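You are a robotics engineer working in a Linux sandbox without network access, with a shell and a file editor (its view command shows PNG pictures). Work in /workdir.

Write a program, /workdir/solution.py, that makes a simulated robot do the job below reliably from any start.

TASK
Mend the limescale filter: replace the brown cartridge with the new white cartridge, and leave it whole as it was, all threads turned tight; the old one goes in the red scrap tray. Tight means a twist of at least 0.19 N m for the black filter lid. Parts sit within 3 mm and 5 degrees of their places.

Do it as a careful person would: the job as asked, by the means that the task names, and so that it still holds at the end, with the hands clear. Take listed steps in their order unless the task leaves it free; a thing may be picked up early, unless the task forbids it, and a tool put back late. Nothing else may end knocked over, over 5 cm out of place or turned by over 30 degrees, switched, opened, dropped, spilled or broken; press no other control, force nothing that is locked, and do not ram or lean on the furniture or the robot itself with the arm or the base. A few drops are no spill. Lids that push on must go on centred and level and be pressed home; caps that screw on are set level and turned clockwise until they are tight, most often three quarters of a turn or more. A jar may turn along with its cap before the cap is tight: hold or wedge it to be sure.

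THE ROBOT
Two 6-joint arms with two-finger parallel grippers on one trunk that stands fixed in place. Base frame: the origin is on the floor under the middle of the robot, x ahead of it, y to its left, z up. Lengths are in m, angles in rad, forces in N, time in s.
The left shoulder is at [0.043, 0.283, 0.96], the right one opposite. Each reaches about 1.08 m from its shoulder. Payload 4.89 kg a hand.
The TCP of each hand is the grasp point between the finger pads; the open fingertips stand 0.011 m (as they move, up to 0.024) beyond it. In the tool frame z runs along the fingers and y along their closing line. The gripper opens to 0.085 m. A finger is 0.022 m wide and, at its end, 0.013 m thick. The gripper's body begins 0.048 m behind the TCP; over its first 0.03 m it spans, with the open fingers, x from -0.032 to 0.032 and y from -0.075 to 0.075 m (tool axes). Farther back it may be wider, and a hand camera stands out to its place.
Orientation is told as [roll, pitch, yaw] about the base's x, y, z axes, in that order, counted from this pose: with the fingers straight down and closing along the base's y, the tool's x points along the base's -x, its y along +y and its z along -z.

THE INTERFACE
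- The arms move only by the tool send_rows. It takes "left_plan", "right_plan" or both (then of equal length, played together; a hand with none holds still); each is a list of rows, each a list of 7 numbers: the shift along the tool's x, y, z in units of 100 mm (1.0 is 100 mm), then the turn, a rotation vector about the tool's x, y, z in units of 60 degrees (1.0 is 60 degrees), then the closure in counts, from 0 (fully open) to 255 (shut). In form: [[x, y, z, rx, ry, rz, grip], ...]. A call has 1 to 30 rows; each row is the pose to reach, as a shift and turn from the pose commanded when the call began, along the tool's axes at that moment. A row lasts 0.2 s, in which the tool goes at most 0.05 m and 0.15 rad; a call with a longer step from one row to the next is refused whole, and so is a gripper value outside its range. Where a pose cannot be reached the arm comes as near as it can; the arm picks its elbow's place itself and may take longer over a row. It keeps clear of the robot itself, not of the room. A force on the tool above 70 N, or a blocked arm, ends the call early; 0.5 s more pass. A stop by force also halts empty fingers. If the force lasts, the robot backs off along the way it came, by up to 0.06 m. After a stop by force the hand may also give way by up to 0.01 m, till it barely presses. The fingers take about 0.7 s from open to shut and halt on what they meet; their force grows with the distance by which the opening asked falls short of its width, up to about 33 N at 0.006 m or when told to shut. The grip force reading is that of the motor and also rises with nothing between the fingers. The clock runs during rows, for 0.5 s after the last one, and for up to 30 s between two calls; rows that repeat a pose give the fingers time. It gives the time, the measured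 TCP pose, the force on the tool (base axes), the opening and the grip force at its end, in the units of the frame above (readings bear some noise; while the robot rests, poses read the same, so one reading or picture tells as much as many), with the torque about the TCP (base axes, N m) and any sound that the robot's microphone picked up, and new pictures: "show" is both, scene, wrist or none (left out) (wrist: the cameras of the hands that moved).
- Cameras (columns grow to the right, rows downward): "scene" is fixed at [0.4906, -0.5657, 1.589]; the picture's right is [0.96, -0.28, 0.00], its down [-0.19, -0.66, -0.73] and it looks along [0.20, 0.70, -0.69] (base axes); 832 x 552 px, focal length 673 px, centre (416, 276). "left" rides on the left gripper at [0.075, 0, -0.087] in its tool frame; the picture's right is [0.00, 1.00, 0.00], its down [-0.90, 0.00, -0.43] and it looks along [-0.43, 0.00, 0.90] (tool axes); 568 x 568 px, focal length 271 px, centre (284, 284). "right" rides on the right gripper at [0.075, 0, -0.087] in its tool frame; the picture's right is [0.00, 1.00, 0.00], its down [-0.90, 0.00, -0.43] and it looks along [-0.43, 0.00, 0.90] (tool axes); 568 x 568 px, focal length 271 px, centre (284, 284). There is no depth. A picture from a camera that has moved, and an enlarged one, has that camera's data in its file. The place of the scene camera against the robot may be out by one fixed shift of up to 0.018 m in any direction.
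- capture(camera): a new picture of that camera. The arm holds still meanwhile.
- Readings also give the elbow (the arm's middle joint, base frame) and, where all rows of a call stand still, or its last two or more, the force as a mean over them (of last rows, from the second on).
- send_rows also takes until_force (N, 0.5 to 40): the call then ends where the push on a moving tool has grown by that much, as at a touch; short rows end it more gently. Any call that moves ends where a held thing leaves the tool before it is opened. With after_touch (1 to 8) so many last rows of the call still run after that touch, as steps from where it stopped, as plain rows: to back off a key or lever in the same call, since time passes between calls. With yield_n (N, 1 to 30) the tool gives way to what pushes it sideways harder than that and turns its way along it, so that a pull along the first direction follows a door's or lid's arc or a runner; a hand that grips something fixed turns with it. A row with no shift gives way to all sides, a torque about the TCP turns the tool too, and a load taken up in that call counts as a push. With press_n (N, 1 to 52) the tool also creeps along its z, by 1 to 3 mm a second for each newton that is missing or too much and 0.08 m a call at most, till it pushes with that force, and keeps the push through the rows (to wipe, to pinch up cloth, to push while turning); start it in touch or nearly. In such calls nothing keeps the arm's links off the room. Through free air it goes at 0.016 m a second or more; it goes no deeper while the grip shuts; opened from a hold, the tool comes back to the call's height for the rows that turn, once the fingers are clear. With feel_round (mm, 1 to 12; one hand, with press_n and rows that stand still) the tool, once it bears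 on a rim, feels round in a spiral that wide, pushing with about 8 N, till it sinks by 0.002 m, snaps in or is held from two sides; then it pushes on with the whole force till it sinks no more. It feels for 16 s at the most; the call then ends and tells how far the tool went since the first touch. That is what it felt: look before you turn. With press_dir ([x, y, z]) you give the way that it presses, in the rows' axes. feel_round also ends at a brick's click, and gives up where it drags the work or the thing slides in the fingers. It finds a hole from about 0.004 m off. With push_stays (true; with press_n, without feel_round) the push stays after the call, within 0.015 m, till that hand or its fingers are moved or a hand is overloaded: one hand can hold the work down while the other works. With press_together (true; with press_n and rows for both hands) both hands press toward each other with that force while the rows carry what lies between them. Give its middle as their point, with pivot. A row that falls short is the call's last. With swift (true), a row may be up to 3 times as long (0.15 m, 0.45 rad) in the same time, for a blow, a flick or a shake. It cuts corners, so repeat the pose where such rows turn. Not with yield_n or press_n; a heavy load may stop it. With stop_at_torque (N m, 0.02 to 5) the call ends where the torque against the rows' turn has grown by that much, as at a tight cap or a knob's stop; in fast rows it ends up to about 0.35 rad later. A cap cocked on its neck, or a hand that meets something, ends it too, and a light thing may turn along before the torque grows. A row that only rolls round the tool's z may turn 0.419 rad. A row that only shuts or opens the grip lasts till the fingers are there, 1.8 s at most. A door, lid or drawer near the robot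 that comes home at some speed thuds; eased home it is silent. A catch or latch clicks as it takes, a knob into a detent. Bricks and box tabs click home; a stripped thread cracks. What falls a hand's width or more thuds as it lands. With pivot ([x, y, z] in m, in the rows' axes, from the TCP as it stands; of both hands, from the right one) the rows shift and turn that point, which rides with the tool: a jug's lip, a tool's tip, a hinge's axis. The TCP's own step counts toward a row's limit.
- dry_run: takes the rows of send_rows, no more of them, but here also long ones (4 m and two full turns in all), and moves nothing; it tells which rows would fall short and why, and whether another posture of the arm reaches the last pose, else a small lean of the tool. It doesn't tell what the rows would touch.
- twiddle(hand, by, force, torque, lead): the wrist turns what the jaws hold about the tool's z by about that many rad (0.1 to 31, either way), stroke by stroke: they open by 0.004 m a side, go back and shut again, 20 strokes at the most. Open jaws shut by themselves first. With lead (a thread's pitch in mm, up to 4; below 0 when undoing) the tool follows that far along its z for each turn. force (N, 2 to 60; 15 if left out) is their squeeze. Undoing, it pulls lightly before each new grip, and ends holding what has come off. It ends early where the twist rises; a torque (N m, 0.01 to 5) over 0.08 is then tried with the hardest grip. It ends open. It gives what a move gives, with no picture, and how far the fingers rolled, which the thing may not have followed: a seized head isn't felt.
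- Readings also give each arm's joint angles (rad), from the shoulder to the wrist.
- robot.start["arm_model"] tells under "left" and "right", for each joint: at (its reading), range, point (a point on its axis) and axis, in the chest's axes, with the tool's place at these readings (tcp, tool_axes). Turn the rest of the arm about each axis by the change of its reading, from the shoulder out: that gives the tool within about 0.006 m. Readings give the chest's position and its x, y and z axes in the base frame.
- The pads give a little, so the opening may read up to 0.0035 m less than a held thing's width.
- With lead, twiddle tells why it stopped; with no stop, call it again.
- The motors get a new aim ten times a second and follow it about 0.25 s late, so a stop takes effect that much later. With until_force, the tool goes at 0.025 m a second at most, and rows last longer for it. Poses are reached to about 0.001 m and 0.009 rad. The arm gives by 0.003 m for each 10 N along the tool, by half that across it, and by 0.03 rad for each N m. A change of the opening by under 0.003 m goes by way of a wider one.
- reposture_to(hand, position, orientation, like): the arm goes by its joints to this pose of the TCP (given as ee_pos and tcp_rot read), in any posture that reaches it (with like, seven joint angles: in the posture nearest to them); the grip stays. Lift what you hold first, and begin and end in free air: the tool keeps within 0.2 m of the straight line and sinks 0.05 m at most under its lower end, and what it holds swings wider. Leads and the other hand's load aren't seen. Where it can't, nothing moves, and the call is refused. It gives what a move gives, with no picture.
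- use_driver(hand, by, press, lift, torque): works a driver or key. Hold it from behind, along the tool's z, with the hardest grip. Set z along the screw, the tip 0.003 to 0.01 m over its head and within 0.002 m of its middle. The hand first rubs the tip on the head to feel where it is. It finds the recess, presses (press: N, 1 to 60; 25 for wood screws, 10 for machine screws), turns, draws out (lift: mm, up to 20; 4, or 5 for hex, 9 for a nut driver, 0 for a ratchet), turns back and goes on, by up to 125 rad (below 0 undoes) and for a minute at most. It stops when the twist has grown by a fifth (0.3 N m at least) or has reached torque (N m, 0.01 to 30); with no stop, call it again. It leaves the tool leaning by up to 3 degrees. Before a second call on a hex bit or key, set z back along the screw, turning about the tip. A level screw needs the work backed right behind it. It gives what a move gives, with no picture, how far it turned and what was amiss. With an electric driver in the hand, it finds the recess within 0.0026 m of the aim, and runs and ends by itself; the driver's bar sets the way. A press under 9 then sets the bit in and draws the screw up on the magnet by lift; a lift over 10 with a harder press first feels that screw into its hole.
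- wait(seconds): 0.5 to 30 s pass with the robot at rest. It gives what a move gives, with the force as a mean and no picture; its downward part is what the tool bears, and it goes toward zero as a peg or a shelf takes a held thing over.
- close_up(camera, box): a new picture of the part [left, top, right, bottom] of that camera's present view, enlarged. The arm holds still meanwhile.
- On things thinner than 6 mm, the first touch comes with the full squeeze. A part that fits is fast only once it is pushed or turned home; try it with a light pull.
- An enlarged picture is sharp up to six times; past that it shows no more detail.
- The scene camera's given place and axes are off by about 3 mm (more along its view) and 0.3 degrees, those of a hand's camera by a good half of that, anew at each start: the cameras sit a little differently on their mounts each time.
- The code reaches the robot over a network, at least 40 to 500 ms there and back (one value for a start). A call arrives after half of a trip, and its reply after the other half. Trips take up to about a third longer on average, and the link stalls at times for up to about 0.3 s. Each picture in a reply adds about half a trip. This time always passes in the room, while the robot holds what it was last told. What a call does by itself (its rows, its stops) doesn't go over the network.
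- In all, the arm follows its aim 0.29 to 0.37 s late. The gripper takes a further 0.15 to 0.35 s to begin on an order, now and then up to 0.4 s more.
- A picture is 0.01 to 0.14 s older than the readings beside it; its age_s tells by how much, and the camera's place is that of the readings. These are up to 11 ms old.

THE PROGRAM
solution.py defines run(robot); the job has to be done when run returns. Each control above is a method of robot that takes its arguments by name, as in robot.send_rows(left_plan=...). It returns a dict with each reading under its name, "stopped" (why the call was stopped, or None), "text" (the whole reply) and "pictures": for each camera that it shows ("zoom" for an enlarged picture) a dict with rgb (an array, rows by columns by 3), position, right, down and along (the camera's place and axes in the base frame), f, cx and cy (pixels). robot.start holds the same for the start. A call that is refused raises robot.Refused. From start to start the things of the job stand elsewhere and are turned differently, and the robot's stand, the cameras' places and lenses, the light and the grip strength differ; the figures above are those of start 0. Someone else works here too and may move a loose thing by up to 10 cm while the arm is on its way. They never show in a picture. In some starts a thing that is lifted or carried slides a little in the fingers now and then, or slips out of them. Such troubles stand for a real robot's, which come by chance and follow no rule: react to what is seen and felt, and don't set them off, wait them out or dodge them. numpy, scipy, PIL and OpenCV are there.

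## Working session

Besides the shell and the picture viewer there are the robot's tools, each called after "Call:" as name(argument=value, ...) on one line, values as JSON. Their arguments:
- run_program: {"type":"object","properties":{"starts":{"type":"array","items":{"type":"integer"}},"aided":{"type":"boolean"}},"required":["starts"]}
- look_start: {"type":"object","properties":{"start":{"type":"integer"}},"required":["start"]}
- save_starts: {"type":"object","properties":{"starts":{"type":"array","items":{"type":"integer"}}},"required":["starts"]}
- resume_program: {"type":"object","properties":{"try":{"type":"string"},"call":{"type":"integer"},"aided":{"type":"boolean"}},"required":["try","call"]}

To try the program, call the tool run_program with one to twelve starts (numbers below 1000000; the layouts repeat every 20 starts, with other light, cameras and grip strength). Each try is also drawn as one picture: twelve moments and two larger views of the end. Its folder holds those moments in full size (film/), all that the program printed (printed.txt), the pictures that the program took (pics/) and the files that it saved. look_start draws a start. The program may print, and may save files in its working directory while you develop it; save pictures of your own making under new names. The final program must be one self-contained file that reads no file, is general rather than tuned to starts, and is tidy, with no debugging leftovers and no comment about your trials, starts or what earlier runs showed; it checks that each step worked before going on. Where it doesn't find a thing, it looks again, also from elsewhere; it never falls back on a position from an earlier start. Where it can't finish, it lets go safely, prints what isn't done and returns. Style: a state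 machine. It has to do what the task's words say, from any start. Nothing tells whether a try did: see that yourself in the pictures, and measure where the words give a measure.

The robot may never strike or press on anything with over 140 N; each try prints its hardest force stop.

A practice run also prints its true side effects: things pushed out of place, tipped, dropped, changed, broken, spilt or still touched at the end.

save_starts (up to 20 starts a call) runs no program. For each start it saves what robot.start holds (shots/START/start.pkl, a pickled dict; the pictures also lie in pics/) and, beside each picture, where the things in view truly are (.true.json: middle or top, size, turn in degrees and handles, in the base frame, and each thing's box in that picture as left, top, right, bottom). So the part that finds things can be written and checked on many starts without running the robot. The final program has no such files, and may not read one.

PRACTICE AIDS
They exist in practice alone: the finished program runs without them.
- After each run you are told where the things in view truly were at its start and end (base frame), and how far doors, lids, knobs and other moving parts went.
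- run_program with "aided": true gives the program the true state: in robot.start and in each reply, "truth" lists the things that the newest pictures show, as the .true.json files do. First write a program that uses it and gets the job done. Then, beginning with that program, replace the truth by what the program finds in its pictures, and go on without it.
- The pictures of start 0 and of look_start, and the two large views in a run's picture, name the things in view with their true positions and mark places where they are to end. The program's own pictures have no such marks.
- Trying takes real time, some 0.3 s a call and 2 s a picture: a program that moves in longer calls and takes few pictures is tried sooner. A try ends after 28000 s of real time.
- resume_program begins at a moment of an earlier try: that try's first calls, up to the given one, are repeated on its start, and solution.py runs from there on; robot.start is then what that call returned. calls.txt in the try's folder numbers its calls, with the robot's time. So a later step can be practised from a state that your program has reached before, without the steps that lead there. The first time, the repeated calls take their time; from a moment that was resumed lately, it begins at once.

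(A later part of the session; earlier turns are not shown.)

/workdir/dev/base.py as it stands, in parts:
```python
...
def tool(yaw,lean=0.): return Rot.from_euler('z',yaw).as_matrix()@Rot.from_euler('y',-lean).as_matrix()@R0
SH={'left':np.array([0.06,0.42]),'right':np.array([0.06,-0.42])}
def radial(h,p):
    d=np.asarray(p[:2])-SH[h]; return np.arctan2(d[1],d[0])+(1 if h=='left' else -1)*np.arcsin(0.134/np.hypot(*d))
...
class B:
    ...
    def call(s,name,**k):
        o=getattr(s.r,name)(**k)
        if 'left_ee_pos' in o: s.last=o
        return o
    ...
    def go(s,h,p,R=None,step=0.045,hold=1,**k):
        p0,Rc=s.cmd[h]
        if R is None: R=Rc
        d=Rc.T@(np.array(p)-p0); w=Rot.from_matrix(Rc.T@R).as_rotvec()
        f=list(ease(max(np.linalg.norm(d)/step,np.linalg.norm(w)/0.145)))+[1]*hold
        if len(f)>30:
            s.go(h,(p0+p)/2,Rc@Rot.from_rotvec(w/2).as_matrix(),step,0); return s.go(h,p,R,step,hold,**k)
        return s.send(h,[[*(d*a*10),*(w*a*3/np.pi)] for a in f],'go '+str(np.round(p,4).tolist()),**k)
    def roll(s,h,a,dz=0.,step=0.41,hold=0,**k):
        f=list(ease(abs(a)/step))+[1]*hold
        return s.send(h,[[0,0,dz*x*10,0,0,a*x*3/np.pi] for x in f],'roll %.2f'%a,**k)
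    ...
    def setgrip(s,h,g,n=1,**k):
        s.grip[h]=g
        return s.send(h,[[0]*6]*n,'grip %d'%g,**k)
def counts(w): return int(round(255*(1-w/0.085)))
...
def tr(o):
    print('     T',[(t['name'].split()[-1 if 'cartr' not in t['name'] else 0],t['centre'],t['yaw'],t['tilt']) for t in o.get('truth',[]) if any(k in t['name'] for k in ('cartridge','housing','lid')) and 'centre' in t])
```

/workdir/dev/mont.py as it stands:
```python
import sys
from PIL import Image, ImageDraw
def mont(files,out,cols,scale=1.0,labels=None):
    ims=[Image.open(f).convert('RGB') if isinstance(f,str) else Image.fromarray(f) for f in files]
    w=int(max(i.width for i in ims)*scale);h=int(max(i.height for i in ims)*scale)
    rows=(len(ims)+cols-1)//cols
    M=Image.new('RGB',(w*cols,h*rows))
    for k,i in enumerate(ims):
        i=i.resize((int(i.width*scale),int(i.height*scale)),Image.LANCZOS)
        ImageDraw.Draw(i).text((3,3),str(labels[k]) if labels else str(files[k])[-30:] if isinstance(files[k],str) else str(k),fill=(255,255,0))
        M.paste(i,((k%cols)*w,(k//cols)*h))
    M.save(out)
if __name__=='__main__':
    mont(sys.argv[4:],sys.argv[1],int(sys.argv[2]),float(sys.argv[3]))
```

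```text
r grip 0 | t 30.6 rt 51 [0.7448, -0.4199, 0.9421] [0.002, 0.002, -0.197] F [0.04, -0.14, 0.03] M [0.01, 0.02, 0.01] w 0.0851 0.2 q4,7 [1.44, 0.0] stop None
r go [0.745, -0.42, 1.05] | t 32.6 rt 53 [0.7453, -0.4194, 1.0494] [0.002, 0.002, -0.197] F [-0.1, 0.4, -0.4] M [0.01, 0.03, -0.05] w 0.0851 0.0 q4,7 [1.255, 0.0] stop None
     T [('housing', [0.79, -0.07, 0.887], -74.0, 0), ('white', [0.745, -0.419, 0.891], 125.0, 0), ('lid', [0.79, -0.07, 0.942], -74.0, 0), ('lid', [1.14, -0.52, 0.946], -90.0, 0)]

start 11: the program ran to its end; ended at 30 s after 14 calls; force stops 0; side effects: none; picture: runs/005_start11/film.png
truly, at the start (base frame, m): limescale filter housing middle [0.752, -0.087, 0.887], turned -52.0 degrees; white cartridge middle [0.764, -0.26, 0.891], turned 57.0 degrees; black filter lid middle [0.752, -0.087, 0.942], turned -52.0 degrees; filter scrap top [0.756, 0.236, 0.844], turned -86.0 degrees; red scrap tray middle [0.756, 0.236, 0.857], turned -86.0 degrees; small grey tray middle [0.804, -0.313, 0.846], turned -90.0 degrees
truly, at the end (base frame, m): limescale filter housing middle [0.752, -0.087, 0.887], turned -52.0 degrees; white cartridge middle [0.766, -0.26, 0.891], turned 57.0 degrees; black filter lid middle [0.752, -0.087, 0.942], turned -52.0 degrees; filter scrap top [0.756, 0.236, 0.844], turned -86.0 degrees; small grey tray middle [0.804, -0.313, 0.846], turned -90.0 degrees; limescale filter leaflet middle [1.015, -0.151, 0.973], turned -90.0 degrees; red scrap tray middle [0.756, 0.236, 0.857], turned -86.0 degrees
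2, -0.42, 1.045] | t 14.9 rt 22 [0.7186, -0.4191, 1.0441] [0.001, 0.0, 0.035] F [-1.5, 0.6, -1.6] M [0.0, -0.03, 0.02] w 0.0409 24.7 q4,7 [1.361, -0.239] stop None
     T [('housing', [0.752, -0.087, 0.887], -52.0, 0), ('white', [0.72, -0.419, 0.995], 57.0, 0), ('lid', [0.752, -0.087, 0.942], -52.0, 0)]
r go [0.72, -0.15, 1.045] | t 17.6 rt 26 [0.7197, -0.1493, 1.0442] [0.003, 0.0, 0.035] F [-0.6, -0.1, -0.4] M [0.02, 0.02, 0.03] w 0.0409 24.6 q4,7 [1.162, 0.164] stop None
     T [('housing', [0.752, -0.087, 0.887], -52.0, 0), ('white', [0.721, -0.149, 0.995], 57.0, 0), ('lid', [0.752, -0.087, 0.942], -52.0, 0)]
r go [0.72, -0.42, 1.045] | t 20.2 rt 30 [0.7205, -0.4193, 1.0464] [0.001, 0.0, 0.035] F [-0.1, -0.1, -0.8] M [-0.01, -0.01, -0.02] w 0.0409 24.4 q4,7 [1.351, -0.239] stop None
     T [('housing', [0.752, -0.087, 0.887], -52.0, 0), ('white', [0.721, -0.419, 0.998], 57.0, 0), ('lid', [0.752, -0.087, 0.942], -52.0, 0)]
r go [0.764, -0.26, 1.045] | t 22.5 rt 34 [0.764, -0.2604, 1.0469] [0.003, 0.0, 0.035] F [-0.9, 0.1, -1.0] M [0.0, -0.01, 0.01] w 0.0409 25.0 q4,7 [1.121, 0.0] stop None
     T [('housing', [0.752, -0.087, 0.887], -52.0, 0), ('white', [0.765, -0.26, 0.998], 57.0, 0), ('lid', [0.752, -0.087, 0.942], -52.0, 0)]
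r go [0.764, -0.26, 0.96] | t 24.3 rt 37 [0.7662, -0.2611, 0.9611] [0.001, 0.0, 0.035] F [0.0, -0.8, -0.5] M [0.03, -0.02, 0.0] w 0.0409 24.6 q4,7 [1.271, 0.0] stop None
     T [('housing', [0.752, -0.087, 0.887], -52.0, 0), ('white', [0.767, -0.261, 0.912], 57.0, 0), ('lid', [0.752, -0.087, 0.942], -52.0, 0)]
r go [0.764, -0.26, 0.93] | t 26.6 rt 40 [0.7648, -0.2599, 0.9403] [0.001, 0.0, 0.035] F [-0.7, -0.5, 0.9] M [-0.02, -0.01, -0.01] w 0.0409 24.6 q4,7 [1.306, 0.002] stop stopped in row 8 (right hand): the force on the tool changed by as much as was asked; the commanded pose now lies on the row's line, as far along as the tool got
     T [('housing', [0.752, -0.087, 0.887], -52.0, 0), ('white', [0.766, -0.26, 0.892], 57.0, 0), ('lid', [0.752, -0.087, 0.942], -52.0, 0)]
r grip 0 | t 28.2 rt 42 [0.7647, -0.2599, 0.9402] [0.001, 0.0, 0.035] F [0.02, -0.27, 0.13] M [0.0, 0.0, -0.02] w 0.085 0.1 q4,7 [1.306, 0.002] stop None
r go [0.764, -0.26, 1.05] | t 30.0 rt 44 [0.7645, -0.2616, 1.05] [0.001, 0.0, 0.035] F [0.2, -0.7, -0.5] M [-0.03, 0.04, 0.02] w 0.085 0.0 q4,7 [1.114, -0.002] stop None
     T [('housing', [0.752, -0.087, 0.887], -52.0, 0), ('white', [0.766, -0.26, 0.891], 57.0, 0), ('lid', [0.752, -0.087, 0.942], -52.0, 0)]

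start 12: the program ran to its end; ended at 30 s after 14 calls; force stops 0; side effects: none; picture: runs/005_start12/film.png
truly, at the start (base frame, m): limescale filter housing middle [0.714, -0.064, 0.887], turned -100.0 degrees; white cartridge middle [0.749, -0.204, 0.887], turned -36.0 degrees; black filter lid middle [0.714, -0.064, 0.942], turned -100.0 degrees; filter scrap top [0.753, 0.177, 0.844], turned -70.0 degrees; red scrap tray middle [0.753, 0.177, 0.857], turned -70.0 degrees
truly, at the end (base frame, m): limescale filter housing middle [0.714, -0.064, 0.887], turned -100.0 degrees; white cartridge middle [0.749, -0.203, 0.887], turned -36.0 degrees; black filter lid middle [0.714, -0.064, 0.942], turned -100.0 degrees; filter scrap top [0.753, 0.177, 0.844], turned -70.0 degrees; limescale filter leaflet middle [0.985, -0.238, 0.973], turned -96.0 degrees; small grey tray middle [0.742, -0.394, 0.846], turned -108.0 degrees; red scrap tray middle [0.753, 0.177, 0.857], turned -70.0 degrees
] | t 13.9 rt 22 [0.719, -0.421, 1.0452] [-0.002, 0.0, 0.115] F [0.2, 0.2, 0.4] M [0.01, 0.03, -0.04] w 0.04 22.2 q4,7 [1.358, -0.321] stop None
     T [('housing', [0.714, -0.064, 0.887], -100.0, 0), ('white', [0.72, -0.421, 0.997], -36.0, 0), ('lid', [0.714, -0.064, 0.942], -100.0, 0)]
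r go [0.72, -0.15, 1.045] | t 16.5 rt 27 [0.7203, -0.1487, 1.0447] [0.0, 0.0, 0.117] F [-0.1, 0.0, -0.7] M [0.03, 0.0, 0.0] w 0.04 21.9 q4,7 [1.157, 0.086] stop None
     T [('housing', [0.714, -0.064, 0.887], -100.0, 0), ('white', [0.721, -0.148, 0.996], -36.0, 0), ('lid', [0.714, -0.064, 0.942], -100.0, 0)]
r go [0.72, -0.42, 1.045] | t 19.1 rt 32 [0.7192, -0.4214, 1.0452] [-0.002, 0.0, 0.115] F [0.4, -0.3, -0.2] M [0.05, -0.01, -0.03] w 0.04 21.8 q4,7 [1.358, -0.323] stop None
     T [('housing', [0.714, -0.064, 0.887], -100.0, 0), ('white', [0.72, -0.421, 0.997], -36.0, 0), ('lid', [0.714, -0.064, 0.942], -100.0, 0)]
r go [0.749, -0.204, 1.045] | t 21.7 rt 36 [0.7481, -0.2034, 1.045] [0.0, 0.0, 0.115] F [-1.2, 0.2, -1.0] M [0.02, 0.01, -0.01] w 0.04 22.0 q4,7 [1.126, 0.002] stop None
     T [('housing', [0.714, -0.064, 0.887], -100.0, 0), ('white', [0.749, -0.203, 0.996], -36.0, 0), ('lid', [0.714, -0.064, 0.942], -100.0, 0)]
r go [0.749, -0.204, 0.96] | t 23.5 rt 40 [0.7487, -0.2043, 0.9601] [-0.002, 0.0, 0.115] F [0.5, 0.5, -0.2] M [0.02, 0.06, -0.03] w 0.04 22.1 q4,7 [1.281, 0.002] stop None
     T [('housing', [0.714, -0.064, 0.887], -100.0, 0), ('white', [0.749, -0.204, 0.912], -36.0, 0), ('lid', [0.714, -0.064, 0.942], -100.0, 0)]
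r go [0.749, -0.204, 0.93] | t 26.0 rt 44 [0.7487, -0.2041, 0.936] [-0.002, 0.0, 0.115] F [0.5, -0.2, -0.2] M [-0.01, -0.01, 0.0] w 0.04 21.6 q4,7 [1.316, 0.002] stop stopped in row 9 (right hand): the force on the tool changed by as much as was asked; the commanded pose now lies on the row's line, as far along as the tool got
     T [('housing', [0.714, -0.064, 0.887], -100.0, 0), ('white', [0.749, -0.204, 0.888], -36.0, 0), ('lid', [0.714, -0.064, 0.942], -100.0, 0)]
r grip 0 | t 27.8 rt 47 [0.7486, -0.204, 0.936] [-0.002, 0.0, 0.115] F [-0.16, -0.08, -0.01] M [0.0, 0.0, 0.01] w 0.0851 0.1 q4,7 [1.316, 0.002] stop None
r go [0.749, -0.204, 1.05] | t 29.7 rt 50 [0.7506, -0.2043, 1.0487] [-0.002, -0.002, 0.115] F [0.5, 0.0, 0.4] M [-0.02, -0.02, 0.02] w 0.0851 0.0 q4,7 [1.112, 0.002] stop None
     T [('housing', [0.714, -0.064, 0.887], -100.0, 0), ('white', [0.749, -0.203, 0.887], -36.0, 0), ('lid', [0.714, -0.064, 0.942], -100.0, 0)]
```

```bash
cd /workdir; ls runs; ls runs/005_start1
```

```text
002_start0
003_start0
004_start0
005_start1
005_start10
005_start11
005_start12
005_start2
005_start3
005_start4
005_start5
005_start6
005_start7
005_start8
005_start9
calls.txt
film
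film.png
pics
printed.txt
solution.py
truth.pkl
```

```bash
cd /workdir; grep -l MOVED runs/005*/printed.txt; ls runs/005_start4/pics/*.png | xargs -n1 basename | tr '\n' ' '; L=""; for s in 4 7 8 12; do L="$L $(ls runs/005_start$s/pics/*_left.png | sed -n 2p) $(ls runs/005_start$s/pics/*_right.png | sed -n 2p)"; done; python3 dev/mont.py view/a.png 4 0.75 $L $(ls runs/005_start4/pics/*_right.png | tail -2) $(ls runs/005_start9/pics/*_right.png | sed -n '5p;9p')
```

```text
000_left.png 000_right.png 000_scene.png 001_left.png 002_right.png 003_right.png 005_right.png 007_right.png 009_right.png 010_right.png 011_right.png 015_right.png 015_scene.png 
```

View /workdir/view/a.png

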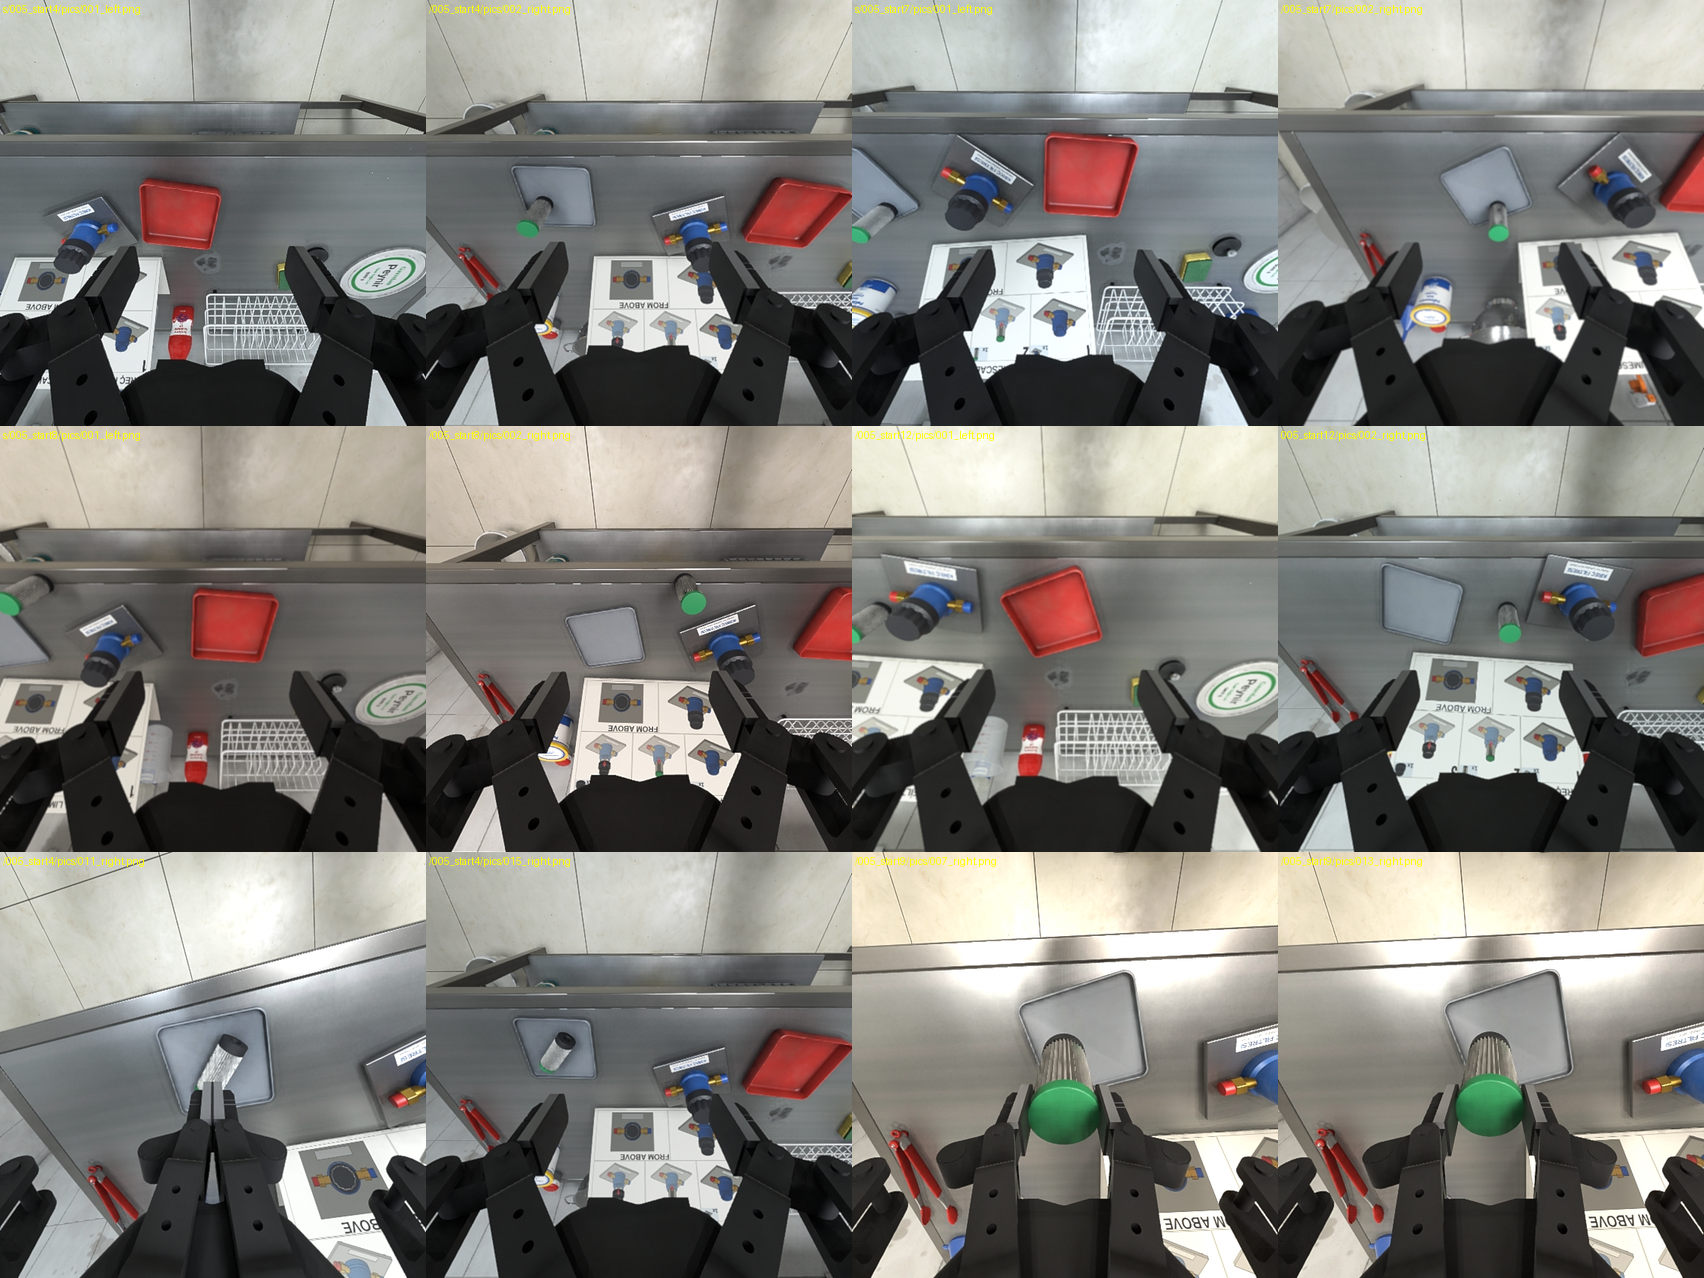

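```bash
cd /workdir; df -h . | tail -1; cat > dev/e5.py <<'E'
import builtins
_f=open('log.txt','w')
def print(*a): builtins.print(*a,file=_f,flush=True)
def run(robot):
    b=B(robot); log=[]; world={}
    rng=np.random.default_rng(int(abs(robot.start['left_ee_pos'][0])*1e4))
    def T(o,tag):
        for t in o['truth']:
            if 'centre' in t: world[t['name']]=t
        tr(o); log.append((tag,dict(world),{c:{k:v for k,v in p.items() if k!='rgb'} for c,p in o['pictures'].items()},{h:(b.last[h+'_ee_pos'],b.last[h+'_tcp_rot'],b.last[h+'_grip_width']) for h in SH})); pickle.dump(log,open('truth.pkl','wb')); return o
    def C(n): return np.array(world[n]['centre'])
    def zoom(h,P,tag,r=0.075):
        c=b.last['pictures'][h]; u=proj(c,P); s=c['f']*r/((P-c['position'])@c['along'])
        try: T(robot.close_up(camera=h,box=[int(max(0,u[0]-s)),int(max(0,u[1]-s)),int(min(567,u[0]+s)),int(min(551,u[1]+s))]),tag+' zoom')
        except robot.Refused as e: print(e)
    SV={'left':[0.66,0.22,1.18],'right':[0.66,-0.24,1.18]}
    def survey():
        for h in SH: b.go(h,SV[h],tool(0,0.3))
        for h in ('left','right','scene'): T(robot.capture(camera=h),'survey')
    def park(h): b.go(h,[0.5,SH[h][1],1.15],tool(0))
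    T(robot.start,'start'); survey()
    H=C('black filter lid')[:2]; W=C('white cartridge')
    h=min(SH,key=lambda h:np.linalg.norm(H-SH[h])); g='left' if h=='right' else 'right'; psi=radial(h,H); park(g)
    T(b.go(h,[*H,1.0],tool(psi),show='wrist'),'housing closed'); zoom(h,np.array([*H,0.9]),'housing closed')
    T(b.roll(h,2.62,hold=2,show='wrist'),'housing closed'); zoom(h,np.array([*H,0.9]),'housing closed')
    H=C('black filter lid')[:2]
    T(b.go(h,[*H,0.961],tool(psi-2.62),show='wrist'),'housing closed at')
    for k in range(4):
        b.setgrip(h,255); b.roll(h,-5.236 if k<3 else -3.9,dz=-0.00225)
        if k<3: b.setgrip(h,counts(0.072)); b.roll(h,5.236)
    o=T(b.go(h,[*H,1.012],show='wrist'),'lid held')
    S=np.array([rng.uniform(0.68,0.8),H[1]+(0.15 if h=='left' else -0.15)*rng.uniform(0.7,1.5)])
    lean=rng.choice([0,0,0.6,0.9])
    b.go(h,[*S,1.02],tool(radial(h,S)+rng.uniform(-.5,.5),lean)); b.setgrip(h,0)
    T(b.go(h,[*(H+(SH[h]-H)*0.02),1.03],tool(psi,0.25),show='wrist'),'housing old'); zoom(h,np.array([*H,0.92]),'housing old')
    b.go(h,[*H,0.962]); b.setgrip(h,255); T(b.go(h,[*H,1.05],show='wrist'),'old held')
    S=np.array([rng.uniform(0.7,0.8),H[1]+rng.uniform(0.06,0.2)])
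    b.go(h,[*S,1.05]); b.setgrip(h,0)
    T(b.go(h,[*H,1.03],tool(psi,0.25),show='wrist'),'housing empty')
    park('left'); h='right'; T(b.go(h,[*W[:2],1.02],tool(radial(h,W)),show='wrist'),'white'); W=C('white cartridge')
    if world['white cartridge']['tilt']<5:
        zoom(h,W,'white')
        b.go(h,[*W[:2],W[2]+0.049]); b.setgrip(h,255); b.go(h,[*W[:2],1.045]); a=rng.uniform(0.3,0.8)
        b.go(h,[*(W[:2]*(1-a)+H*a),1.045]); b.setgrip(h,0)
    b.go(h,b.cmd[h][0]+[0,0,0.05]); b.call('wait',seconds=2); survey()
    for n in ('black filter lid','brown cartridge','white cartridge'):
        P=C(n)
        if P[2]<0.8: continue
        h=min(SH,key=lambda h:np.linalg.norm(P[:2]-SH[h])); park('left' if h=='right' else 'right')
        if np.linalg.norm(P[:2]-SH[h])>0.86: continue
        T(b.go(h,[*P[:2],1.02],tool(radial(h,P)),show='wrist'),n); zoom(h,C(n),n)
        T(b.roll(h,2.0,hold=2,show='wrist'),n); zoom(h,C(n),n)
        b.roll(h,-2.0)
    builtins.print([(n,world[n]['centre'],world[n]['tilt']) for n in ('black filter lid','brown cartridge','white cartridge')])
E
cat dev/base.py dev/e5.py > solution.py
```

```text
/dev/vda        252G  1.7G   80G   2% /
```

Call:
run_program(starts=[20,21,22,23,33,34,35,36,37,38,39,28], aided=true)

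```text
start 20: the program crashed; ended at 10 s after 7 calls; force stops 0; side effects: none; picture: runs/006_start20/film.png
truly, at the start (base frame, m): limescale filter housing middle [0.782, 0.0, 0.887], turned -74.0 degrees; white cartridge middle [0.634, -0.209, 0.887], turned -177.0 degrees; black filter lid middle [0.782, 0.0, 0.942], turned -74.0 degrees; filter scrap top [0.781, 0.301, 0.844], turned -100.0 degrees; red scrap tray middle [0.781, 0.301, 0.857], turned -100.0 degrees
truly, at the end (base frame, m): limescale filter housing middle [0.782, 0.0, 0.887], turned -74.0 degrees; white cartridge middle [0.634, -0.209, 0.887], turned -177.0 degrees; black filter lid middle [0.782, 0.0, 0.942], turned -74.0 degrees; filter scrap top [0.781, 0.301, 0.844], turned -100.0 degrees; limescale filter leaflet middle [1.001, 0.028, 0.973], turned -89.0 degrees; small grey tray middle [0.762, -0.22, 0.846], turned -71.0 degrees; red scrap tray middle [0.781, 0.301, 0.857], turned -100.0 degrees; measuring jug middle [1.21, 0.08, 0.912], turned -90.0 degrees
Traceback (most recent call last):
  File "solution.py", line 79, in run
    T(b.go(h,[*H,1.0],tool(psi),show='wrist'),'housing closed'); zoom(h,np.array([*H,0.9]),'housing closed')
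                                                                 ~~~~^^^^^^^^^^^^^^^^^^^^^^^^^^^^^^^^^^^^^^^
  File "solution.py", line 68, in zoom
    c=b.last['pictures'][h]; u=proj(c,P); s=c['f']*r/((P-c['position'])@c['along'])
                               ^^^^
NameError: name 'proj' is not defined

start 21: the program crashed; ended at 10 s after 7 calls; force stops 0; side effects: none; picture: runs/006_start21/film.png
truly, at the start (base frame, m): limescale filter housing middle [0.8, 0.045, 0.887], turned -77.0 degrees; white cartridge middle [0.793, -0.193, 0.891], turned 9.0 degrees; black filter lid middle [0.8, 0.045, 0.942], turned -77.0 degrees; filter scrap top [0.8, 0.329, 0.844], turned -113.0 degrees; red scrap tray middle [0.8, 0.329, 0.857], turned -113.0 degrees; small grey tray middle [0.765, -0.221, 0.846], turned -97.0 degrees
truly, at the end (base frame, m): limescale filter housing middle [0.8, 0.045, 0.887], turned -77.0 degrees; white cartridge middle [0.793, -0.193, 0.891], turned 9.0 degrees; black filter lid middle [0.8, 0.045, 0.942], turned -77.0 degrees; filter scrap top [0.8, 0.329, 0.844], turned -113.0 degrees; limescale filter leaflet middle [1.008, -0.041, 0.973], turned -90.0 degrees; small grey tray middle [0.765, -0.221, 0.846], turned -97.0 degrees; red scrap tray middle [0.8, 0.329, 0.857], turned -113.0 degrees
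Traceback (most recent call last):
  File "solution.py", line 79, in run
    T(b.go(h,[*H,1.0],tool(psi),show='wrist'),'housing closed'); zoom(h,np.array([*H,0.9]),'housing closed')
                                                                 ~~~~^^^^^^^^^^^^^^^^^^^^^^^^^^^^^^^^^^^^^^^
  File "solution.py", line 68, in zoom
    c=b.last['pictures'][h]; u=proj(c,P); s=c['f']*r/((P-c['position'])@c['along'])
                               ^^^^
NameError: name 'proj' is not defined

start 22: the program crashed; ended at 13 s after 7 calls; force stops 0; side effects: none; picture: runs/006_start22/film.png
truly, at the start (base frame, m): limescale filter housing middle [0.813, -0.061, 0.887], turned -110.0 degrees; white cartridge middle [0.733, -0.365, 0.891], turned -32.0 degrees; black filter lid middle [0.813, -0.061, 0.942], turned -110.0 degrees; filter scrap top [0.793, 0.176, 0.844], turned -85.0 degrees; small grey tray middle [0.787, -0.358, 0.846], turned -101.0 degrees
truly, at the end (base frame, m): limescale filter housing middle [0.813, -0.061, 0.887], turned -110.0 degrees; white cartridge middle [0.733, -0.365, 0.891], turned -32.0 degrees; black filter lid middle [0.813, -0.061, 0.942], turned -110.0 degrees; filter scrap top [0.793, 0.176, 0.844], turned -85.0 degrees; limescale filter leaflet middle [1.056, -0.175, 0.973], turned -82.0 degrees; red scrap tray middle [0.793, 0.176, 0.857], turned -85.0 degrees; small grey tray middle [0.787, -0.358, 0.846], turned -101.0 degrees
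Traceback (most recent call last):
  File "solution.py", line 79, in run
    T(b.go(h,[*H,1.0],tool(psi),show='wrist'),'housing closed'); zoom(h,np.array([*H,0.9]),'housing closed')
                                                                 ~~~~^^^^^^^^^^^^^^^^^^^^^^^^^^^^^^^^^^^^^^^
  File "solution.py", line 68, in zoom
    c=b.last['pictures'][h]; u=proj(c,P); s=c['f']*r/((P-c['position'])@c['along'])
                               ^^^^
NameError: name 'proj' is not defined

start 23: the program crashed; ended at 10 s after 7 calls; force stops 0; side effects: none; picture: runs/006_start23/film.png
truly, at the start (base frame, m): limescale filter housing middle [0.779, -0.057, 0.887], turned -69.0 degrees; white cartridge middle [0.799, -0.31, 0.891], turned -114.0 degrees; black filter lid middle [0.779, -0.057, 0.942], turned -69.0 degrees; filter scrap top [0.767, 0.205, 0.844], turned -111.0 degrees; small grey tray middle [0.767, -0.317, 0.846], turned -125.0 degrees; red scrap tray middle [0.767, 0.205, 0.857], turned -111.0 degrees
truly, at the end (base frame, m): limescale filter housing middle [0.779, -0.057, 0.887], turned -69.0 degrees; white cartridge middle [0.799, -0.31, 0.891], turned -114.0 degrees; black filter lid middle [0.779, -0.057, 0.942], turned -69.0 degrees; filter scrap top [0.767, 0.205, 0.844], turned -111.0 degrees; limescale filter leaflet middle [1.018, -0.086, 0.973], turned -86.0 degrees; red scrap tray middle [0.767, 0.205, 0.857], turned -111.0 degrees; small grey tray middle [0.767, -0.317, 0.846], turned -125.0 degrees; measuring jug middle [1.21, -0.02, 0.912], turned -90.0 degrees
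Traceback (most recent call last):
  File "solution.py", line 79, in run
    T(b.go(h,[*H,1.0],tool(psi),show='wrist'),'housing closed'); zoom(h,np.array([*H,0.9]),'housing closed')
                                                                 ~~~~^^^^^^^^^^^^^^^^^^^^^^^^^^^^^^^^^^^^^^^
  File "solution.py", line 68, in zoom
    c=b.last['pictures'][h]; u=proj(c,P); s=c['f']*r/((P-c['position'])@c['along'])
                               ^^^^
NameError: name 'proj' is not defined

start 33: the program crashed; ended at 10 s after 7 calls; force stops 0; side effects: none; picture: runs/006_start33/film.png
truly, at the start (base frame, m): limescale filter housing middle [0.817, -0.063, 0.887], turned -62.0 degrees; white cartridge middle [0.807, -0.328, 0.891], turned -104.0 degrees; black filter lid middle [0.817, -0.063, 0.942], turned -62.0 degrees; filter scrap top [0.75, 0.229, 0.844], turned -77.0 degrees; red scrap tray middle [0.75, 0.229, 0.857], turned -77.0 degrees; small grey tray middle [0.81, -0.298, 0.846], turned -89.0 degrees
truly, at the end (base frame, m): limescale filter housing middle [0.817, -0.063, 0.887], turned -62.0 degrees; white cartridge middle [0.807, -0.328, 0.891], turned -104.0 degrees; black filter lid middle [0.817, -0.063, 0.942], turned -62.0 degrees; filter scrap top [0.75, 0.229, 0.844], turned -77.0 degrees; limescale filter leaflet middle [1.032, -0.06, 0.973], turned -90.0 degrees; small grey tray middle [0.81, -0.298, 0.846], turned -89.0 degrees; red scrap tray middle [0.75, 0.229, 0.857], turned -77.0 degrees; measuring jug middle [1.21, 0.03, 0.912], turned -90.0 degrees
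Traceback (most recent call last):
  File "solution.py", line 79, in run
    T(b.go(h,[*H,1.0],tool(psi),show='wrist'),'housing closed'); zoom(h,np.array([*H,0.9]),'housing closed')
                                                                 ~~~~^^^^^^^^^^^^^^^^^^^^^^^^^^^^^^^^^^^^^^^
  File "solution.py", line 68, in zoom
    c=b.last['pictures'][h]; u=proj(c,P); s=c['f']*r/((P-c['position'])@c['along'])
                               ^^^^
NameError: name 'proj' is not defined

start 34: the program crashed; ended at 10 s after 7 calls; force stops 0; side effects: none; picture: runs/006_start34/film.png
truly, at the start (base frame, m): limescale filter housing middle [0.816, -0.092, 0.887], turned -85.0 degrees; white cartridge middle [0.785, -0.315, 0.891], turned -150.0 degrees; black filter lid middle [0.816, -0.092, 0.942], turned -85.0 degrees; filter scrap top [0.882, 0.116, 0.844], turned -89.0 degrees; small grey tray middle [0.826, -0.356, 0.846], turned -82.0 degrees; red scrap tray middle [0.882, 0.116, 0.857], turned -89.0 degrees
truly, at the end (base frame, m): limescale filter housing middle [0.816, -0.092, 0.887], turned -85.0 degrees; white cartridge middle [0.785, -0.315, 0.891], turned -150.0 degrees; black filter lid middle [0.816, -0.092, 0.942], turned -85.0 degrees; filter scrap top [0.882, 0.116, 0.844], turned -89.0 degrees; red scrap tray middle [0.882, 0.116, 0.857], turned -89.0 degrees; limescale filter leaflet middle [1.075, -0.241, 0.973], turned -88.0 degrees; small grey tray middle [0.826, -0.356, 0.846], turned -82.0 degrees
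Traceback (most recent call last):
  File "solution.py", line 79, in run
    T(b.go(h,[*H,1.0],tool(psi),show='wrist'),'housing closed'); zoom(h,np.array([*H,0.9]),'housing closed')
                                                                 ~~~~^^^^^^^^^^^^^^^^^^^^^^^^^^^^^^^^^^^^^^^
  File "solution.py", line 68, in zoom
    c=b.last['pictures'][h]; u=proj(c,P); s=c['f']*r/((P-c['position'])@c['along'])
                               ^^^^
NameError: name 'proj' is not defined

start 35: the program crashed; ended at 12 s after 7 calls; force stops 0; side effects: none; picture: runs/006_start35/film.png
truly, at the start (base frame, m): limescale filter housing middle [0.75, -0.029, 0.887], turned -46.0 degrees; white cartridge middle [0.713, -0.242, 0.891], turned 49.0 degrees; black filter lid middle [0.75, -0.029, 0.942], turned -46.0 degrees; filter scrap top [0.779, 0.208, 0.844], turned -84.0 degrees; small grey tray middle [0.762, -0.283, 0.846], turned -98.0 degrees
truly, at the end (base frame, m): limescale filter housing middle [0.75, -0.029, 0.887], turned -46.0 degrees; white cartridge middle [0.713, -0.242, 0.891], turned 49.0 degrees; black filter lid middle [0.75, -0.029, 0.942], turned -46.0 degrees; filter scrap top [0.779, 0.208, 0.844], turned -84.0 degrees; limescale filter leaflet middle [1.014, -0.011, 0.973], turned -92.0 degrees; red scrap tray middle [0.779, 0.208, 0.857], turned -84.0 degrees; small grey tray middle [0.762, -0.283, 0.846], turned -98.0 degrees
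Traceback (most recent call last):
  File "solution.py", line 79, in run
    T(b.go(h,[*H,1.0],tool(psi),show='wrist'),'housing closed'); zoom(h,np.array([*H,0.9]),'housing closed')
                                                                 ~~~~^^^^^^^^^^^^^^^^^^^^^^^^^^^^^^^^^^^^^^^
  File "solution.py", line 68, in zoom
    c=b.last['pictures'][h]; u=proj(c,P); s=c['f']*r/((P-c['position'])@c['along'])
                               ^^^^
NameError: name 'proj' is not defined

start 36: the program crashed; ended at 9 s after 7 calls; force stops 0; side effects: none; picture: runs/006_start36/film.png
truly, at the start (base frame, m): limescale filter housing middle [0.784, 0.005, 0.887], turned -103.0 degrees; white cartridge middle [0.688, -0.27, 0.891], turned -11.0 degrees; black filter lid middle [0.784, 0.005, 0.942], turned -103.0 degrees; filter scrap top [0.747, 0.261, 0.844], turned -87.0 degrees; red scrap tray middle [0.747, 0.261, 0.857], turned -87.0 degrees; small grey tray middle [0.713, -0.212, 0.846], turned -84.0 degrees
truly, at the end (base frame, m): limescale filter housing middle [0.784, 0.005, 0.887], turned -103.0 degrees; white cartridge middle [0.688, -0.27, 0.891], turned -11.0 degrees; black filter lid middle [0.784, 0.005, 0.942], turned -103.0 degrees; filter scrap top [0.747, 0.261, 0.844], turned -87.0 degrees; limescale filter leaflet middle [1.012, -0.051, 0.973], turned -95.0 degrees; small grey tray middle [0.713, -0.212, 0.846], turned -84.0 degrees; red scrap tray middle [0.747, 0.261, 0.857], turned -87.0 degrees
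Traceback (most recent call last):
  File "solution.py", line 79, in run
    T(b.go(h,[*H,1.0],tool(psi),show='wrist'),'housing closed'); zoom(h,np.array([*H,0.9]),'housing closed')
                                                                 ~~~~^^^^^^^^^^^^^^^^^^^^^^^^^^^^^^^^^^^^^^^
  File "solution.py", line 68, in zoom
    c=b.last['pictures'][h]; u=proj(c,P); s=c['f']*r/((P-c['position'])@c['along'])
                               ^^^^
NameError: name 'proj' is not defined

start 37: the program crashed; ended at 10 s after 7 calls; force stops 0; side effects: none; picture: runs/006_start37/film.png
truly, at the start (base frame, m): limescale filter housing middle [0.747, 0.024, 0.887], turned -35.0 degrees; white cartridge middle [0.835, -0.254, 0.891], turned -21.0 degrees; black filter lid middle [0.747, 0.024, 0.942], turned -35.0 degrees; filter scrap top [0.81, 0.275, 0.844], turned -80.0 degrees; red scrap tray middle [0.81, 0.275, 0.857], turned -80.0 degrees; small grey tray middle [0.778, -0.256, 0.846], turned -87.0 degrees
truly, at the end (base frame, m): limescale filter housing middle [0.747, 0.024, 0.887], turned -35.0 degrees; white cartridge middle [0.835, -0.254, 0.891], turned -21.0 degrees; black filter lid middle [0.747, 0.024, 0.942], turned -35.0 degrees; red scrap tray middle [0.81, 0.275, 0.857], turned -80.0 degrees; limescale filter leaflet middle [1.018, -0.13, 0.973], turned -95.0 degrees; small grey tray middle [0.778, -0.256, 0.846], turned -87.0 degrees
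Traceback (most recent call last):
  File "solution.py", line 79, in run
    T(b.go(h,[*H,1.0],tool(psi),show='wrist'),'housing closed'); zoom(h,np.array([*H,0.9]),'housing closed')
                                                                 ~~~~^^^^^^^^^^^^^^^^^^^^^^^^^^^^^^^^^^^^^^^
  File "solution.py", line 68, in zoom
    c=b.last['pictures'][h]; u=proj(c,P); s=c['f']*r/((P-c['position'])@c['along'])
                               ^^^^
NameError: name 'proj' is not defined

start 38: the program crashed; ended at 10 s after 7 calls; force stops 0; side effects: none; picture: runs/006_start38/film.png
truly, at the start (base frame, m): limescale filter housing middle [0.823, 0.053, 0.887], turned -42.0 degrees; white cartridge middle [0.821, -0.196, 0.891], turned -42.0 degrees; black filter lid middle [0.823, 0.053, 0.942], turned -42.0 degrees; filter scrap top [0.811, 0.301, 0.844], turned -69.0 degrees; red scrap tray middle [0.811, 0.301, 0.857], turned -69.0 degrees; small grey tray middle [0.782, -0.221, 0.846], turned -98.0 degrees
truly, at the end (base frame, m): limescale filter housing middle [0.823, 0.053, 0.887], turned -42.0 degrees; white cartridge middle [0.821, -0.196, 0.891], turned -42.0 degrees; black filter lid middle [0.823, 0.053, 0.942], turned -42.0 degrees; filter scrap top [0.811, 0.301, 0.844], turned -69.0 degrees; limescale filter leaflet middle [1.072, 0.057, 0.973], turned -94.0 degrees; red scrap tray middle [0.811, 0.301, 0.857], turned -69.0 degrees; small grey tray middle [0.782, -0.221, 0.846], turned -98.0 degrees; measuring jug middle [1.26, 0.08, 0.912], turned -90.0 degrees
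Traceback (most recent call last):
  File "solution.py", line 79, in run
    T(b.go(h,[*H,1.0],tool(psi),show='wrist'),'housing closed'); zoom(h,np.array([*H,0.9]),'housing closed')
                                                                 ~~~~^^^^^^^^^^^^^^^^^^^^^^^^^^^^^^^^^^^^^^^
  File "solution.py", line 68, in zoom
    c=b.last['pictures'][h]; u=proj(c,P); s=c['f']*r/((P-c['position'])@c['along'])
                               ^^^^
NameError: name 'proj' is not defined

start 39: the program crashed; ended at 11 s after 7 calls; force stops 0; side effects: none; picture: runs/006_start39/film.png
truly, at the start (base frame, m): limescale filter housing middle [0.841, -0.059, 0.887], turned -53.0 degrees; white cartridge middle [0.809, -0.328, 0.891], turned -41.0 degrees; black filter lid middle [0.841, -0.059, 0.942], turned -53.0 degrees; filter scrap top [0.79, 0.189, 0.844], turned -113.0 degrees; small grey tray middle [0.835, -0.3, 0.846], turned -95.0 degrees; red scrap tray middle [0.79, 0.189, 0.857], turned -113.0 degrees
truly, at the end (base frame, m): limescale filter housing middle [0.841, -0.059, 0.887], turned -53.0 degrees; white cartridge middle [0.809, -0.328, 0.891], turned -41.0 degrees; black filter lid middle [0.841, -0.059, 0.942], turned -53.0 degrees; filter scrap top [0.79, 0.189, 0.844], turned -113.0 degrees; limescale filter leaflet middle [1.07, -0.086, 0.973], turned -89.0 degrees; small grey tray middle [0.835, -0.3, 0.846], turned -95.0 degrees; red scrap tray middle [0.79, 0.189, 0.857], turned -113.0 degrees; measuring jug middle [1.26, 0.03, 0.912], turned -90.0 degrees
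Traceback (most recent call last):
  File "solution.py", line 79, in run
    T(b.go(h,[*H,1.0],tool(psi),show='wrist'),'housing closed'); zoom(h,np.array([*H,0.9]),'housing closed')
                                                                 ~~~~^^^^^^^^^^^^^^^^^^^^^^^^^^^^^^^^^^^^^^^
  File "solution.py", line 68, in zoom
    c=b.last['pictures'][h]; u=proj(c,P); s=c['f']*r/((P-c['position'])@c['along'])
                               ^^^^
NameError: name 'proj' is not defined

start 28: the program crashed; ended at 11 s after 7 calls; force stops 0; side effects: none; picture: runs/006_start28/film.png
truly, at the start (base frame, m): limescale filter housing middle [0.833, -0.037, 0.887], turned -65.0 degrees; white cartridge middle [0.687, -0.148, 0.887], turned 74.0 degrees; black filter lid middle [0.833, -0.037, 0.942], turned -65.0 degrees; filter scrap top [0.784, 0.237, 0.844], turned -95.0 degrees; red scrap tray middle [0.784, 0.237, 0.857], turned -95.0 degrees; small grey tray middle [0.827, -0.316, 0.846], turned -80.0 degrees
truly, at the end (base frame, m): limescale filter housing middle [0.833, -0.037, 0.887], turned -65.0 degrees; white cartridge middle [0.687, -0.148, 0.887], turned 74.0 degrees; black filter lid middle [0.833, -0.037, 0.942], turned -65.0 degrees; filter scrap top [0.784, 0.237, 0.844], turned -95.0 degrees; limescale filter leaflet middle [1.071, -0.191, 0.973], turned -93.0 degrees; red scrap tray middle [0.784, 0.237, 0.857], turned -95.0 degrees; small grey tray middle [0.827, -0.316, 0.846], turned -80.0 degrees; measuring jug middle [1.26, -0.02, 0.912], turned -90.0 degrees
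Traceback (most recent call last):
  File "solution.py", line 79, in run
    T(b.go(h,[*H,1.0],tool(psi),show='wrist'),'housing closed'); zoom(h,np.array([*H,0.9]),'housing closed')
                                                                 ~~~~^^^^^^^^^^^^^^^^^^^^^^^^^^^^^^^^^^^^^^^
  File "solution.py", line 68, in zoom
    c=b.last['pictures'][h]; u=proj(c,P); s=c['f']*r/((P-c['position'])@c['along'])
                               ^^^^
NameError: name 'proj' is not defined
```

```bash
cd /workdir; rm -rf runs/006_*; cat >> dev/base.py <<'E'
def proj(c,P):
    d=np.asarray(P,float)-c['position']; z=d@c['along']
    return np.stack([c['cx']+c['f']*(d@c['right'])/z,c['cy']+c['f']*(d@c['down'])/z],-1)
E
cat > dev/lint.py <<'E'
import sys,symtable,builtins,ast
src=open(sys.argv[1]).read(); top=symtable.symtable(src,'x','exec')
known={s.get_name() for s in top.get_symbols() if s.is_assigned() or s.is_imported() or s.is_namespace()}|set(dir(builtins))
used=set()
def walk(t):
    for s in t.get_symbols():
        if s.is_global() and s.is_referenced():
            used.add(s.get_name())
            if s.get_name() not in known: print('UNDEFINED',s.get_name(),'in',t.get_name())
        if t.get_type()==symtable.SymbolTableType.FUNCTION and s.is_local() and not s.is_referenced() and not s.is_parameter() and not s.get_name().startswith('_') and '-u' in sys.argv and not any(s.get_name() in [x.get_name() for x in c.get_symbols()] for c in t.get_children()): print('unused local',s.get_name(),'in',t.get_name())
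    for c in t.get_children(): walk(c)
walk(top)
tree=ast.parse(src)
stored={n.attr for n in ast.walk(tree) if isinstance(n,ast.Attribute) and isinstance(n.ctx,ast.Store)}|{n.name for n in ast.walk(tree) if isinstance(n,ast.FunctionDef)}|{n.target.id for n in ast.walk(tree) if isinstance(n,ast.AnnAssign)}
loaded={n.attr for n in ast.walk(tree) if isinstance(n,ast.Attribute) and isinstance(n.ctx,ast.Load)}
for n in ast.walk(tree):
    if isinstance(n,ast.Attribute) and isinstance(n.value,ast.Name) and n.value.id=='self' and n.attr not in stored: print('NO ATTR',n.attr,n.lineno)
if '-u' in sys.argv:
    print('unused globals',sorted(known-set(dir(builtins))-used-{'run'}))
    print('unused attrs',sorted(stored-loaded-used))
print('lint done')
E
cat dev/base.py dev/e5.py > solution.py; python3 dev/lint.py solution.py
```

```text
lint done
```

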